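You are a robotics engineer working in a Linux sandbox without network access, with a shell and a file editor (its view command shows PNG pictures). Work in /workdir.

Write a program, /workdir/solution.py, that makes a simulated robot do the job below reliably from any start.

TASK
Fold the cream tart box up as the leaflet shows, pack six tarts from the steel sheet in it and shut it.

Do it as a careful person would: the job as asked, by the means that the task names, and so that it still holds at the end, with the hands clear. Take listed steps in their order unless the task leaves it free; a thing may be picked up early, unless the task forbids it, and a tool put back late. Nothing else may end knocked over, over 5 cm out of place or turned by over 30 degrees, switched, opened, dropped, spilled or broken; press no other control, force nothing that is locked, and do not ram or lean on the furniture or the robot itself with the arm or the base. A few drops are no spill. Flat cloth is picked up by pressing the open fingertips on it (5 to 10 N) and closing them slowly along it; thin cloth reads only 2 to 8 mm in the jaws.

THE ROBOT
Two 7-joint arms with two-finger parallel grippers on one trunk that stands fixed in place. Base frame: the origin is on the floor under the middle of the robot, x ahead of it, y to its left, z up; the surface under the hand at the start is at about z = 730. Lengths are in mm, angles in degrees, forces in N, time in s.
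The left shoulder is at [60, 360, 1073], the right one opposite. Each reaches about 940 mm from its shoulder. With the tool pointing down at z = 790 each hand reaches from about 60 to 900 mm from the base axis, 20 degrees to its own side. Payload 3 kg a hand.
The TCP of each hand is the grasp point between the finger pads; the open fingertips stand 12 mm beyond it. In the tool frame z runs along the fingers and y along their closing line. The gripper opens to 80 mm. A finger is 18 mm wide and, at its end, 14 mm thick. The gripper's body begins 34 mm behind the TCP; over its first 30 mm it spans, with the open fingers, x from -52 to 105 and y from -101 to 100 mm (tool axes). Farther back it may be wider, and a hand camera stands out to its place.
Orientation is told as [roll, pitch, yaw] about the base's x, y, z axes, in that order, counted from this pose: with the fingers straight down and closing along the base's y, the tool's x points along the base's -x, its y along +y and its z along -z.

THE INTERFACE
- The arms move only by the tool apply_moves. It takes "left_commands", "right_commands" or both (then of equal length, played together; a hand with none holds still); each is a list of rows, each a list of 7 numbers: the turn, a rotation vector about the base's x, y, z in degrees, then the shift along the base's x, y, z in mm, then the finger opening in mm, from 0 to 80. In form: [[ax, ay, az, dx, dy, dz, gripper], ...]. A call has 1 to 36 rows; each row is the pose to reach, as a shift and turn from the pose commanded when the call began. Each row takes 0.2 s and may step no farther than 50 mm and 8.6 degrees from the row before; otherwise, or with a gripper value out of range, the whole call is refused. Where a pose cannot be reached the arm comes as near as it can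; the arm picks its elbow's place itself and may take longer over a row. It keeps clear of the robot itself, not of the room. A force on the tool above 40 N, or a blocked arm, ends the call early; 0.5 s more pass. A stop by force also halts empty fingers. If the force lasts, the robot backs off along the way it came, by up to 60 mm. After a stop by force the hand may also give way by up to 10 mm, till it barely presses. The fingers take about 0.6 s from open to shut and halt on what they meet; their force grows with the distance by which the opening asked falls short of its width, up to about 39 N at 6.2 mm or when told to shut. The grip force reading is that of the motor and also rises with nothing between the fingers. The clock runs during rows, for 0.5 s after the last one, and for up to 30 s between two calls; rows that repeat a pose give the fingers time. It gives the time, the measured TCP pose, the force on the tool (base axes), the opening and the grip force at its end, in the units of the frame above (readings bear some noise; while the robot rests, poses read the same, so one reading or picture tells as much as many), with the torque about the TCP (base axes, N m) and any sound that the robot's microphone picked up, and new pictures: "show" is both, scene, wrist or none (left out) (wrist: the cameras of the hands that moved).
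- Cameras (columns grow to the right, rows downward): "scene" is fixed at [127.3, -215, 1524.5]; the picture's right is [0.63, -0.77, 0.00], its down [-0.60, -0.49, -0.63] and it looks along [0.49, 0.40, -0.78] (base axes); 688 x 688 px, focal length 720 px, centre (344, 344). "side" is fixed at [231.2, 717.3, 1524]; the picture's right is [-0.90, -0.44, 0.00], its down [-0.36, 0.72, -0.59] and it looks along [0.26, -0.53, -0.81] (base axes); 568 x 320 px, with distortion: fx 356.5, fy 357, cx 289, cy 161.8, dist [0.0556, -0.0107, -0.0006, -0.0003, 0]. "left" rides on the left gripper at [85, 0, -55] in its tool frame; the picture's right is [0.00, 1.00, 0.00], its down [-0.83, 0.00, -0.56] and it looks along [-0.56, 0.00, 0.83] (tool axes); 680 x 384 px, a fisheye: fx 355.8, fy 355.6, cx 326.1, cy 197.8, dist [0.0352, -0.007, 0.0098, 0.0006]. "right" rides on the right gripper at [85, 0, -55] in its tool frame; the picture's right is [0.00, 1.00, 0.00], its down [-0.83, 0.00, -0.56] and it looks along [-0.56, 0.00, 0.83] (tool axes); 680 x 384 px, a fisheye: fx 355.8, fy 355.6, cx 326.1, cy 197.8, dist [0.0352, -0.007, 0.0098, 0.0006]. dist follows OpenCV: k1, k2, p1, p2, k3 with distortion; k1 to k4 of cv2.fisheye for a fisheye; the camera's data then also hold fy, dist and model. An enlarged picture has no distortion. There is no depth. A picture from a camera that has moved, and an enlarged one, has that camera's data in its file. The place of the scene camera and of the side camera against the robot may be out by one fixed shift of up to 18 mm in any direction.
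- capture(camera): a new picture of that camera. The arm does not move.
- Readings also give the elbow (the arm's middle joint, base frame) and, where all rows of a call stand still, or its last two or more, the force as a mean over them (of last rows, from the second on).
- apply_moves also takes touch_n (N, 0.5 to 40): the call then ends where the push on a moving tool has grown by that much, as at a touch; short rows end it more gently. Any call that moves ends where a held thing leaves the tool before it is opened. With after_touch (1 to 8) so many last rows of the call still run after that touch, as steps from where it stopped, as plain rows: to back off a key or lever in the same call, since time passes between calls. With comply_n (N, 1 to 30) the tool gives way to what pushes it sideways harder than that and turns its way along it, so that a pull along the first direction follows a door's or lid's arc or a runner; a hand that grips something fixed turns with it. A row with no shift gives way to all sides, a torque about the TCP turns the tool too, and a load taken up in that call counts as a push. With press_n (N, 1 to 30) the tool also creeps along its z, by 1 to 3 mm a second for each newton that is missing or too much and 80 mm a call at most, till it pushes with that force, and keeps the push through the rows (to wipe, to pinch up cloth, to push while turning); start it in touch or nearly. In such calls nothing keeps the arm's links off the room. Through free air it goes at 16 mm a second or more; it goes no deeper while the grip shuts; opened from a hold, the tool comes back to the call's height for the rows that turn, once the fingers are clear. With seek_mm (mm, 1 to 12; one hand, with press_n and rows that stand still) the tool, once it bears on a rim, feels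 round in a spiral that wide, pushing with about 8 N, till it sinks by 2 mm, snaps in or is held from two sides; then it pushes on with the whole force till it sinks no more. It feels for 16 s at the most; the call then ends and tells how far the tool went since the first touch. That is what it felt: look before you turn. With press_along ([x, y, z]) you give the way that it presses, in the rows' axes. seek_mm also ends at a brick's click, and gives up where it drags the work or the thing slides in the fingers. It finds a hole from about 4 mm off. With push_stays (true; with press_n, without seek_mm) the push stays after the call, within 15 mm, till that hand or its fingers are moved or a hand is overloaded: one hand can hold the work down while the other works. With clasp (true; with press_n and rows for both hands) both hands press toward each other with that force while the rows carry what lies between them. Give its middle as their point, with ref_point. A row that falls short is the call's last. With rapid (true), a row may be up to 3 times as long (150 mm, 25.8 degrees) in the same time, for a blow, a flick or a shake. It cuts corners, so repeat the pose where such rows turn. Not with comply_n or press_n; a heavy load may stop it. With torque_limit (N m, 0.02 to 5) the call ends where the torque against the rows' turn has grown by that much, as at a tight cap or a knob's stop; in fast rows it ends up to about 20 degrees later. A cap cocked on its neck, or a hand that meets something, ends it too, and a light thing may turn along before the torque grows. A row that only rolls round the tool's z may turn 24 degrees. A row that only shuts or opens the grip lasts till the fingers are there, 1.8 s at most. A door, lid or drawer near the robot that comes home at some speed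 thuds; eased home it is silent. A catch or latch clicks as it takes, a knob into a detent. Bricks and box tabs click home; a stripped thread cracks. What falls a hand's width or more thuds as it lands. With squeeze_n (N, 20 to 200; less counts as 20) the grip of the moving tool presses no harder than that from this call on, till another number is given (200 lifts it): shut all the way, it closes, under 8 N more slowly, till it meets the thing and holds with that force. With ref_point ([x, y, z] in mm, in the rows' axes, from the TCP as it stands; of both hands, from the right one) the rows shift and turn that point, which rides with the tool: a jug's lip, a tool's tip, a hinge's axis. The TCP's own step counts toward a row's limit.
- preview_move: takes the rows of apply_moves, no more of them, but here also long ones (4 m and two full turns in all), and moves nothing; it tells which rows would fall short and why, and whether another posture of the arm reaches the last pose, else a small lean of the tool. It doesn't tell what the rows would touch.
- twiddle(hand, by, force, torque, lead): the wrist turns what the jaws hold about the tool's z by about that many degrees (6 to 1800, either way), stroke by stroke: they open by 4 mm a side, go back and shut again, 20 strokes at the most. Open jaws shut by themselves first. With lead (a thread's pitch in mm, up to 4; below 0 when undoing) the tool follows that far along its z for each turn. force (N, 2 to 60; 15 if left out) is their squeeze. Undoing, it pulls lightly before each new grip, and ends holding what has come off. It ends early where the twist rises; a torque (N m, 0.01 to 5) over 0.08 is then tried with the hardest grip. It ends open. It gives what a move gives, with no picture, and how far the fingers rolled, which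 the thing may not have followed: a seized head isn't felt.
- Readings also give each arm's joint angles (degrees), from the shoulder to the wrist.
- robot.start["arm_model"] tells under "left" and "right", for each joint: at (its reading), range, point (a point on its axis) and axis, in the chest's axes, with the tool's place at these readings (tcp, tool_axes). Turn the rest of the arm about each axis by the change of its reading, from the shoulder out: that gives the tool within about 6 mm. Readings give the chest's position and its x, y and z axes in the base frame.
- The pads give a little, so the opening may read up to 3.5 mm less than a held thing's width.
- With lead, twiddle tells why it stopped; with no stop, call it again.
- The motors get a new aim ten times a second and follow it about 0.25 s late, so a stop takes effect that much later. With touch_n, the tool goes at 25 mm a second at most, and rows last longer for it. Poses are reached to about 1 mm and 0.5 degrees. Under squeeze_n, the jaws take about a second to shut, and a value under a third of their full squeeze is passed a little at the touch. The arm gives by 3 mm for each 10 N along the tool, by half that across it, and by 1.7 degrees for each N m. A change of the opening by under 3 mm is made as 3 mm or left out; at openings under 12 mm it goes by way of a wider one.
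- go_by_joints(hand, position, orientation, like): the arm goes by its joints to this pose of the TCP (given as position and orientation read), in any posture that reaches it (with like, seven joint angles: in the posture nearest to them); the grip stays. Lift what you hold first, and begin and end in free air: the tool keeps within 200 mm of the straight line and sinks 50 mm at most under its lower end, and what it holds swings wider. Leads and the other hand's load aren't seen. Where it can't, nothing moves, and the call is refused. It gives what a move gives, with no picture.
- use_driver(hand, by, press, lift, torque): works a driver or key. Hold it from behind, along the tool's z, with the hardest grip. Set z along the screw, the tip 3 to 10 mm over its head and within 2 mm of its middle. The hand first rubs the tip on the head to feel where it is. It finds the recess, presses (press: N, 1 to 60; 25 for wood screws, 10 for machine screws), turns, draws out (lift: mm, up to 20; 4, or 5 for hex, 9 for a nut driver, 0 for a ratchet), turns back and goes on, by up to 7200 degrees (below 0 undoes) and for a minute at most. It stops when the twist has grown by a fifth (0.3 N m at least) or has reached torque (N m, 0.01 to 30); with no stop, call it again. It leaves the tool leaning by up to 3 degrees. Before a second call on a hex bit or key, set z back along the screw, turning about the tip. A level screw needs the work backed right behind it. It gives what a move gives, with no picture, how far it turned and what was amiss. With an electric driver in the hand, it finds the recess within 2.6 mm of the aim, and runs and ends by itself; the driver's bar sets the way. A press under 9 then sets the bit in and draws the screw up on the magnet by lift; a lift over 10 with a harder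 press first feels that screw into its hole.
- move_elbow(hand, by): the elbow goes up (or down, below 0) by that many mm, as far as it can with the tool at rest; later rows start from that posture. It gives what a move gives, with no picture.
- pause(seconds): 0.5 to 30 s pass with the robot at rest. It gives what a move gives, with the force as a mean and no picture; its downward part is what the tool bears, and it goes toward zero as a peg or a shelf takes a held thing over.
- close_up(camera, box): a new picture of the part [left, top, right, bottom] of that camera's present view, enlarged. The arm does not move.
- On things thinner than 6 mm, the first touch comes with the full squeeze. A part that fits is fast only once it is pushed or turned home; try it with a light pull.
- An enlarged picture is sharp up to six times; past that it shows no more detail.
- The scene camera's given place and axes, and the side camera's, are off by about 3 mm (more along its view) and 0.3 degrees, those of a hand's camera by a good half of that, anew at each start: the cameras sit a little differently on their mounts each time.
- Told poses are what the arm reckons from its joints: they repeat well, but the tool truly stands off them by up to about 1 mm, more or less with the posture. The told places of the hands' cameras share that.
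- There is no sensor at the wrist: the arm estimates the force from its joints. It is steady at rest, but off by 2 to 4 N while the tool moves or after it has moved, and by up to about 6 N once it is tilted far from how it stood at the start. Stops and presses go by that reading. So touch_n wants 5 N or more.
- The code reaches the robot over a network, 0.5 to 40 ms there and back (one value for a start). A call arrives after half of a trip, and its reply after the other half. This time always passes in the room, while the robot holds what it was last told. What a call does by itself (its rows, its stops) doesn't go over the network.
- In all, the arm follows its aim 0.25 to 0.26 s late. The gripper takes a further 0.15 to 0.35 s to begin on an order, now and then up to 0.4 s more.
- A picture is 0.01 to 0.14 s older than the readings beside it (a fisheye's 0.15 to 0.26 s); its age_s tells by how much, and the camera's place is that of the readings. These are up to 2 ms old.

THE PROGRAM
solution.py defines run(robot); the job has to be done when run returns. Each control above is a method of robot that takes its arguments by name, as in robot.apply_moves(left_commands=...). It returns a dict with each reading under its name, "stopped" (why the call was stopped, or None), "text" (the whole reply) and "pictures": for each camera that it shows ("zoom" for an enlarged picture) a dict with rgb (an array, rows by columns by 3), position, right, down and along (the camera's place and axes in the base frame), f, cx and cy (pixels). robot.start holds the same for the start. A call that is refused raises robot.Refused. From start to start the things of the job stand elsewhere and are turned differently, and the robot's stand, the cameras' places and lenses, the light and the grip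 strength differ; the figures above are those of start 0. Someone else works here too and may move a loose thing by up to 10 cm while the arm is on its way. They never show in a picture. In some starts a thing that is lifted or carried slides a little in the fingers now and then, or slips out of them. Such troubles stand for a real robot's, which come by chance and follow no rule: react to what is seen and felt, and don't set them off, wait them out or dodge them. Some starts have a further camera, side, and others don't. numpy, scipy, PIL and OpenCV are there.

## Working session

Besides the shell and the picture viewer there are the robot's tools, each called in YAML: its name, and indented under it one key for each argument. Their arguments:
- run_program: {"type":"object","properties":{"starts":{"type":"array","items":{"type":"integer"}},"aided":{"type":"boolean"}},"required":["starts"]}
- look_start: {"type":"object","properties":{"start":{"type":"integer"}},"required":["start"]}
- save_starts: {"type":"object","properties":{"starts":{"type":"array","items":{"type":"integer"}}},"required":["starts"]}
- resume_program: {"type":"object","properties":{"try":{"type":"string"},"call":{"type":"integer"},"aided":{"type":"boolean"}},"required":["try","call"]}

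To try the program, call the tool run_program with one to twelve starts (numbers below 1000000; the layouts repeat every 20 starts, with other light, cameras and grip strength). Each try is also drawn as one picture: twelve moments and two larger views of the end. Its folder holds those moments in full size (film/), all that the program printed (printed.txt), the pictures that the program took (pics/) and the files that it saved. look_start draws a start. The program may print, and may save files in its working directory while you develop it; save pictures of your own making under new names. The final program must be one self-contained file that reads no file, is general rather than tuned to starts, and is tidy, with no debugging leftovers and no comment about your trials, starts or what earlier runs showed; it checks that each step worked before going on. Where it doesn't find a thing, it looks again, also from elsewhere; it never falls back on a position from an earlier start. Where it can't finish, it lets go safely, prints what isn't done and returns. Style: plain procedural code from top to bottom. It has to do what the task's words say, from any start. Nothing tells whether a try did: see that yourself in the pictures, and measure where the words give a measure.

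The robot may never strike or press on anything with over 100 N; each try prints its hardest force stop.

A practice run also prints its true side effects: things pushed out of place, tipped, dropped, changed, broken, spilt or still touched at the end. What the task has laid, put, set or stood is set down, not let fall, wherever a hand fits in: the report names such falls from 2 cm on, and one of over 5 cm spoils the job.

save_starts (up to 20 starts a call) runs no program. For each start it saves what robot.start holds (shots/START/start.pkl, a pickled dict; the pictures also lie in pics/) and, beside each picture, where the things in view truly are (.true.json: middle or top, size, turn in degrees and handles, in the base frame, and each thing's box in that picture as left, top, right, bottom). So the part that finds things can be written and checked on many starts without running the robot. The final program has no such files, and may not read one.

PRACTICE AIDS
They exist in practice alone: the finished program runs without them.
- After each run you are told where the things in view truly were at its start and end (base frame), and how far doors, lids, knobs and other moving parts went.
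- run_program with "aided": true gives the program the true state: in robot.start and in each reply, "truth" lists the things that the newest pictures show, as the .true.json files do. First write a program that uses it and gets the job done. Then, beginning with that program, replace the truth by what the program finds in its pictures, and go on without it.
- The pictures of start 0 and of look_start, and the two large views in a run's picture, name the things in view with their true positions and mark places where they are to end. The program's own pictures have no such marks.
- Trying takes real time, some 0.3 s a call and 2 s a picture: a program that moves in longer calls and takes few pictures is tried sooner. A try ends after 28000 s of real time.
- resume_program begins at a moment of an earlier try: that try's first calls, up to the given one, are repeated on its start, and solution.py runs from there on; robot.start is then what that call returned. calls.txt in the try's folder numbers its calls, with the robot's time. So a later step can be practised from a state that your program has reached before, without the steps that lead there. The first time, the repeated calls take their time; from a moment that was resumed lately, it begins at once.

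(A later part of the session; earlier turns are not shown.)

```bash
cd /workdir; ls; cat lib0.py lib1.py lib2.py
```

```text
__pycache__
cam.py
e1.py
e10.py
e11.py
e12.py
e13.py
e14.py
e15.py
e16.py
e17.py
e18.py
e19.py
e2.py
e20.py
e21.py
e22.py
e23.py
e24.py
e25.py
e3.py
e4.py
e5.py
e6.py
e7.py
e8.py
e9.py
k2.py
k3.py
kin.py
lib0.py
lib1.py
lib2.py
lib3.py
lib4.py
lib5.py
mk.sh
pics
runs
shots
show.sh
solution.py
start0
import numpy as np
import cv2
from scipy.spatial.transform import Rotation as Rot
np.set_printoptions(precision=1, suppress=True, linewidth=200)
R0 = np.diag([-1.0, 1.0, -1.0])
S = {}
def rot(axis, deg):
    a = np.asarray(axis, float)
    return Rot.from_rotvec(a / np.linalg.norm(a) * np.radians(deg)).as_matrix()
def unit(v):
    v = np.asarray(v, float); return v / np.linalg.norm(v)
def measured(h):
    r = S['r']
    return np.array(r[h + '_position'], float), Rot.from_euler('xyz', r[h + '_orientation'], degrees=True).as_matrix() @ R0
def force(h): return np.array(S['r'][h + '_contact_force'], float)
def init(robot):
    S['robot'] = robot; S['r'] = robot.start; S['cmd'] = {}; S['T'] = {}; S['n'] = 0
    for h in ('left', 'right'):
        S['cmd'][h] = measured(h) + (min(80.0, robot.start[h + '_finger_gap']),)
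    note(robot.start)
def note(r):
    for t in r.get('truth') or []:
        S['T'][t['name'].replace('cream tart box ', '')] = t
def dense(a, ways, mm, deg):
    out = []
    for b in ways:
        rv = Rot.from_matrix(b[1] @ a[1].T).as_rotvec()
        n = max(1, int(np.ceil(max(np.linalg.norm(b[0] - a[0]) / mm, np.degrees(np.linalg.norm(rv)) / deg) - 1e-6)))
        for i in range(1, n + 1):
            out.append((a[0] + (b[0] - a[0]) * i / n, Rot.from_rotvec(rv * i / n).as_matrix() @ a[1], a[2] + (b[2] - a[2]) * i / n))
        a = b
    return out
def move(left=None, right=None, mm=40, deg=8, **kw):
    P = {h: dense(S['cmd'][h], w, mm, deg) for h, w in (('left', left), ('right', right)) if w}
    n = max(len(v) for v in P.values())
    for h in P: P[h] += [P[h][-1]] * (n - len(P[h]))
    for i in range(0, n, 36):
        args = {}
        for h in P:
            p0, r0, _ = S['cmd'][h]
            args[h + '_commands'] = [[float(x) for x in np.r_[np.degrees(Rot.from_matrix(R @ r0.T).as_rotvec()), p - p0, np.clip(g, 0, 80)]] for p, R, g in P[h][i:i + 36]]
        r = S['r'] = S['robot'].apply_moves(**args, **kw); S['n'] += 1
        note(r)
        for h in P:
            S['cmd'][h] = P[h][i:i + 36][-1]
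            m = measured(h)
            if r['stopped'] or 'press_n' in kw or np.linalg.norm(m[0] - S['cmd'][h][0]) > 12:
                if not kw: print('RESYNC', h, m[0] - S['cmd'][h][0], r['stopped'], [l[:200] for l in r['text'].split('\n') if 'short by' in l])
                S['cmd'][h] = m + (S['cmd'][h][2],)
        if r['stopped']:
            for h in ('left','right'): S['cmd'][h]=measured(h)+(S['cmd'][h][2],)
            return r
    return r
def sync(h): S['cmd'][h]=measured(h)+(S['cmd'][h][2],)
def project(c, P):
    d = np.asarray(P, float) - np.asarray(c['position'])
    x = d @ np.asarray(c['right']); y = d @ np.asarray(c['down']); z = d @ np.asarray(c['along'])
    k = c.get('dist')
    if c.get('model') == 'fisheye':
        r = np.hypot(x, y) + 1e-9; t = np.arctan2(r, z); t2 = t * t
        s = t * (1 + t2 * (k[0] + t2 * (k[1] + t2 * (k[2] + t2 * k[3])))) / r
        u, v = x * s, y * s
    else:
        u, v = x / z, y / z
    return np.stack([c['cx'] + c['f'] * u, c['cy'] + c.get('fy', c['f']) * v], -1)
def zoom(P, size=300, cam='scene'):
    c = S['robot'].start['pictures'][cam] if cam in S['robot'].start['pictures'] else None
    if c is None:
        c = S.setdefault('cam' + cam, None) or S['robot'].capture(camera=cam)['pictures'][cam]; S['cam' + cam] = c
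    uv = project(c, P); h = size / 2 * c['f'] / np.linalg.norm(np.asarray(P) - c['position'])
    H, W = c['rgb'].shape[:2]
    u = np.clip(uv[0], h, W - h); v = np.clip(uv[1], h, H - h)
    r = S['robot'].close_up(camera=cam, box=[int(max(0, u - h)), int(max(0, v - h)), int(min(W, u + h)), int(min(H, v + h))]); S['n'] += 1
    note(r)
    return r
def angles(r):
    o = []
    for t in r.get('truth') or []:
        if 'now' in t: o.append('%s=%d' % (t['name'].replace('cream tart box ', '').replace('left ', 'L').replace('right ', 'R'), t['now']))
        elif t['name'] == 'cream tart box': o.append('box=%s y%d t%d' % ([int(x) for x in t['centre']], t['yaw'], t['tilt']))
    return ' '.join(o)
def tool(z, cam):
    z = unit(z); x = np.asarray(cam, float); x = unit(x - z * (x @ z))
    return np.stack([x, np.cross(z, x), z], 1)
def frame():
    t = S['T']['cream tart box']
    return np.array([t['centre'][0], t['centre'][1], 730.0]), rot([0, 0, 1], t['yaw'])
def B(p, F=None):
    o, R = F or S['F']
    return o + R @ np.asarray(p, float)
def BR(R, F=None):
    return (F or S['F'])[1] @ R
def local(p, F=None):
    o, R = F or S['F']
    return R.T @ (np.asarray(p, float) - o)
def at(p, R, g, pt=(0, 0, 12)):
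    Rw = BR(R)
    return (B(p) - Rw @ np.asarray(pt, float), Rw, g)
def tip(h):
    p, R = measured(h)
    return local(p + R[:, 2] * 12)
def rep(tag, h, z=None, size=300):
    s = '%s [%d] tip %s F %s gap %.1f/%.1f %s' % (tag, S['n'], tip(h), S['F'][1].T @ force(h), S['r'][h + '_finger_gap'], S['r'][h + '_finger_force'], S['r']['stopped'] or '')
    if z is not None:
        s += ' | ' + angles(zoom(B(z), size))
    print(s)
def shifted(h, d, g=None):
    p, R, g0 = S['cmd'][h]
    return (p + np.asarray(d, float), R, g0 if g is None else g)
def lean(cam, deg):
    c = unit(cam)
    return tool(-c * np.sin(np.radians(deg)) - np.array([0, 0, 1.]) * np.cos(np.radians(deg)), c)
def planar(C, u, cam):
    C=np.asarray(C,float); u=np.asarray(u,float); up=np.array([0,0,1.])
    def f(pu,pz,phi,g,off=0):
        a=np.radians(phi); e=u*np.cos(a)+up*np.sin(a); z=u*np.sin(a)-up*np.cos(a)
        return at(C+u*pu+up*pz-e*off,tool(z,cam),g)
    return f
def rep(tag, h, z=None, size=200, only=None):
    r=S['r']
    s = '%s [%d] tip %s F %s T %s gap %.1f/%.1f %s' % (tag, S['n'], tip(h), S['F'][1].T @ force(h), S['F'][1].T @ np.array(r[h+'_ft_torque'])*10, r[h + '_finger_gap'], r[h + '_finger_force'], (r['stopped'] or '')[:70])
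    snd=[l for l in r['text'].split('\n') if 'sound' in l or 'click' in l]
    if snd: s+=' SND '+' '.join(snd)[:80]
    if z is not None:
        a=angles(zoom(B(z), size))
        import re
        s += ' | ' + re.sub(r'[A-Za-z][a-zA-Z ]*=-?0(?= |$) ?','',a)
    print(s)
TH=2.9
def gap(h): return S['r'][h+'_finger_gap']
def gf(h): return S['r'][h+'_finger_force']
def look(name=None,Z=(0,0,0),size=300):
    zoom(B(Z),size)
    if name: return S['T'][name]['now']
def reframe():
    zoom(B([0,0,0]),250); S['F']=frame()
def mv(h,ways,**kw): return move(**{h:ways},**kw)
def ang(*names): return '/'.join('%.0f'%S['T'][n]['now'] if n in S['T'] else '?' for n in names)
def grab(h,E,u,cam,g,phis,names,press=5.5,keep=4.5,rate=2,out=4,watch=True):
    """E: point of the edge; the outer finger comes down outside it, the inner one g further in"""
    f=planar(E,u,cam); Z=np.array(E)
    t0=-np.degrees(TH/(g+14)); c=out-g/2; z0=TH-g/2*np.radians(-t0)
    mv(h,[f(c,60,t0,g)]); mv(h,[f(c,5,t0,g)],mm=10); mv(h,[f(c,z0-press,t0,g)],mm=1.5)
    gc=g; s=names[0]+' N%.0f:'%force(h)[2]
    while gf(h)<keep and gc>g-18:
        gc-=3.3; mv(h,[f(c,z0-press,t0,gc)]*2); s+=' %.1f/%.1f'%(gap(h),gf(h))
    g0=gap(h); ua=c-g0/2-14; s+=' |'
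    def st(phi):
        p=f(ua,TH-press,phi,g0,-g0/2-14) if phi>0 else f(ua+14,TH-press,phi,g0,-g0/2)
        return (p[0],p[1],gc)
    for phi in phis:
        g0=gap(h)
        mv(h,[st(0),st(phi)] if phi==phis[0] else [st(phi)],mm=10,deg=rate)
        if watch: look(None,Z,250)
        s+=' p%d:%s(%.1f)'%(phi,ang(*names),gf(h))
        if S['r']['stopped']: break
        if gf(h)<keep and phi!=phis[-1]:
            gc-=3.3; mv(h,[st(phi)]*2); s+='>%.1f'%gf(h)
    mv(h,[shifted(h,[0,0,press+2])],mm=2)
    mv(h,[shifted(h,[0,0,8],min(80,gc+20)),shifted(h,[0,0,70],min(80,gc+20))],mm=10)
    look(None,Z,250); print(s,'end',ang(*names))
    reframe()
UP=np.array([0,0,1.])
def yawof(R): return np.degrees(np.arctan2(-R[1,0],-R[0,0]))
LIM={'left':(-213,115),'right':(-99,229)}
def wrap(h,y):
    mid=sum(LIM[h])/2
    return (y-mid+180)%360-180+mid
def route(h,pose,z=None):
    p0,Ra,g0=S['cmd'][h]; p1,Rb,g1=pose
    z=max(p0[2],p1[2]) if z is None else z
    ya,yb=wrap(h,yawof(Ra)),wrap(h,yawof(Rb))
    w=[(np.r_[p0[:2],max(z,p0[2])],Ra,g0)] if z>p0[2]+1 else []
    if abs(yb-ya)>120:
        for t in (1/3,2/3):
            w.append((np.r_[(p0+(p1-p0)*t)[:2],z],rot(UP,ya+(yb-ya)*t)@R0,g1))
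    w.append((np.r_[p1[:2],max(z,p1[2])],Rb,g1))
    if z>p1[2]+1: w.append(pose)
    return w
def go(z=860,**kw):
    return move(**{h:route(h,p,z) for h,p in kw.items()})
def pin(h,xy,cam,g=80,press=7,ln=0):
    R=lean(cam,ln); pt=(9*np.sign(ln),0,12)
    mv(h,[at([*xy,TH+4],R,g,pt)],mm=15); mv(h,[at([*xy,TH-press],R,g,pt)],mm=1.6)
def up(h,d=80,g=None):
    mv(h,[shifted(h,[0,0,10]),],mm=4); mv(h,[shifted(h,[0,0,d-10],g)],mm=20)
def arcpose(C,u,cam,g):
    C=np.asarray(C,float);u=np.asarray(u,float);cam=np.asarray(cam,float);s=np.sign(cam@u)
    def f(th,r,ln=0,dz=0,du=0):
        t=np.radians(th); e=u*np.cos(t)+UP*np.sin(t); n=u*np.sin(t)-UP*np.cos(t)
        return at(C+UP*(1.45+dz)+e*r+n*1.45+u*du,lean(cam,ln*s),g,(-9*s,0,12))
    return f
def preview(**W):
    P={h:dense(S['cmd'][h],w,400,60) for h,w in W.items()}
    n=max(len(v) for v in P.values()); args={}
    for h in P:
        P[h]+=[P[h][-1]]*(n-len(P[h])); p0,r0,_=S['cmd'][h]
        args[h+'_commands']=[[float(x) for x in np.r_[np.degrees(Rot.from_matrix(R@r0.T).as_rotvec()),p-p0,g]] for p,R,g in P[h]]
    return S['robot'].preview_move(**args)
def drag(h,xy,yaw,grip=(0,25),cam=(-1,0,0),press=5):
    R=lean(cam,0)
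    go(**{h:at([*grip,60],R,80)}); pin(h,grip,cam,press=press)
    S['F']=(np.array([*xy,730.]),rot(UP,yaw))
    mv(h,[at([*grip,TH-press],R,80)],mm=6,deg=2); rep('drag',h)
    up(h,70); reframe(); print('frame',S['F'][0],S['T']['cream tart box']['yaw'])
def drag2(xy,yaw,press=4.5):
    G={'left':(0,235),'right':(0,-125)}; R=lean([-1,0,0],0)
    P=lambda z:{h:at([*G[h],z],R,0) for h in G}
    go(**P(60)); move(**{h:[p] for h,p in P(TH+4).items()},mm=15); move(**{h:[p] for h,p in P(TH-press).items()},mm=1.6)
    o0,R1=S['F']; y0=np.degrees(np.arctan2(R1[1,0],R1[0,0])); o1=np.array([*xy,730.])
    n=int(max(np.linalg.norm(o1-o0)/6,abs(yaw-y0)/1.5))+1; W={h:[] for h in G}
    for i in range(1,n+1):
        S['F']=(o0+(o1-o0)*i/n,rot(UP,y0+(yaw-y0)*i/n))
        for h,p in P(TH-press).items(): W[h].append(p)
    move(**W); rep('drag','left'); rep('drag','right')
    move(**{h:[shifted(h,[0,0,8])] for h in G},mm=4); move(**{h:[shifted(h,[0,0,70])] for h in G})
    reframe(); print('frame',S['F'][0],S['T']['cream tart box']['yaw'])
from scipy.optimize import least_squares
def fk(h,q):
    m=S['AM'][h]; P=np.array(m['point']+[m['tcp']],float); A=np.array(m['axis'],float); T=np.array(m['tool_axes'],float).T
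    for i in range(7):
        R=rot(A[i],q[i]-m['at'][i]); P[i+1:]=(P[i+1:]-P[i])@R.T+P[i]; A[i+1:]=A[i+1:]@R.T; T=R@T
    return P+[0,0,1073],T
def ik(h,p,R,q3=0):
    rg=np.array(S['AM'][h]['range'],float); sg=-1 if h=='left' else 1
    az=np.degrees(np.arctan2(p[1]+sg*360,p[0]-60))
    q0=np.clip([sg*az,25,q3,120,0,40,sg*(az-wrap(h,yawof(R)))],rg[:,0]+1,rg[:,1]-1)
    def res(q):
        P,T=fk(h,q); return np.r_[P[7]-p,300*Rot.from_matrix(T@R.T).as_rotvec(),(q[2]-q3)]
    r=least_squares(res,q0,bounds=(rg[:,0],rg[:,1]),xtol=1e-4); return r.x,np.linalg.norm(r.fun[:6])
def posture(h,q3=0):
    p,R,g=S['cmd'][h]; q,e=ik(h,p,R,q3)
    if abs(q[2]-S['r'][h+'_joint angles'][2])<6: return
    S['r']=S['robot'].go_by_joints(hand=h,position=[float(x) for x in p],orientation=[float(x) for x in Rot.from_matrix(R@R0).as_euler('xyz',degrees=True)],like=[float(x) for x in q]); S['n']+=1
    S['cmd'][h]=measured(h)+(g,)
def q(h): return np.array(S['r'][h+'_joint angles']).round().astype(int)
AM_FIXED=None
S['AM']={'left': {'at': [0.6, -4.17, -0.23, 123.94, 0.02, 60.23, 0.46], 'range': [[-164.0, 164.0], [-99.0, 99.0], [-164.0, 164.0], [6.0, 174.0], [-164.0, 164.0], [-33.0, 179.0], [-209.0, 119.0]], 'point': [[60.0, 360.0, 0.0], [60.0, 360.0, 0.0], [37.0, 360.2, 315.2], [119.3, 359.7, 321.2], [493.6, 357.3, 202.1], [493.6, 357.3, 202.1], [581.6, 356.7, 95.1]], 'axis': [[0.0, 0.0, -1.0], [0.0104, 0.9999, 0.0], [0.0727, -0.0008, -0.9974], [0.0064, 1.0, -0.0003], [-0.868, 0.0057, 0.4965], [0.0062, 1.0, -0.0006], [0.0, 0.0006, 1.0]], 'slides': [False, False, False, False, False, False, False], 'tcp': [581.6, 356.6, -4.9], 'tool_axes': [[-1.0, -0.0019, 0.0], [-0.0019, 1.0, -0.0006], [0.0, -0.0006, -1.0]]}, 'right': {'at': [17.97, 0.67, 4.23, 121.87, -0.07, 57.49, 22.18], 'range': [[-164.0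, 164.0], [-99.0, 99.0], [-164.0, 164.0], [6.0, 174.0], [-164.0, 164.0], [-33.0, 179.0], [-209.0, 119.0]], 'point': [[60.0, -360.0, 0.0], [60.0, -360.0, 0.0], [63.5, -358.9, 316.0], [139.9, -327.7, 315.0], [480.7, -188.5, 178.0], [480.7, -188.5, 178.0], [562.1, -155.3, 71.0]], 'axis': [[0.0, 0.0, 1.0], [-0.3085, 0.9512, 0.0], [0.0111, 0.0036, 0.9999], [-0.3778, 0.9259, 0.0009], [0.7804, 0.3189, -0.5378], [-0.3784, 0.9256, -0.0002], [-0.0003, -0.0003, -1.0]], 'slides': [False, False, False, False, False, False, False], 'tcp': [562.1, -155.3, -29.0], 'tool_axes': [[-1.0, -0.001, 0.0003], [-0.001, 1.0, -0.0003], [-0.0003, -0.0003, -1.0]]}}
```

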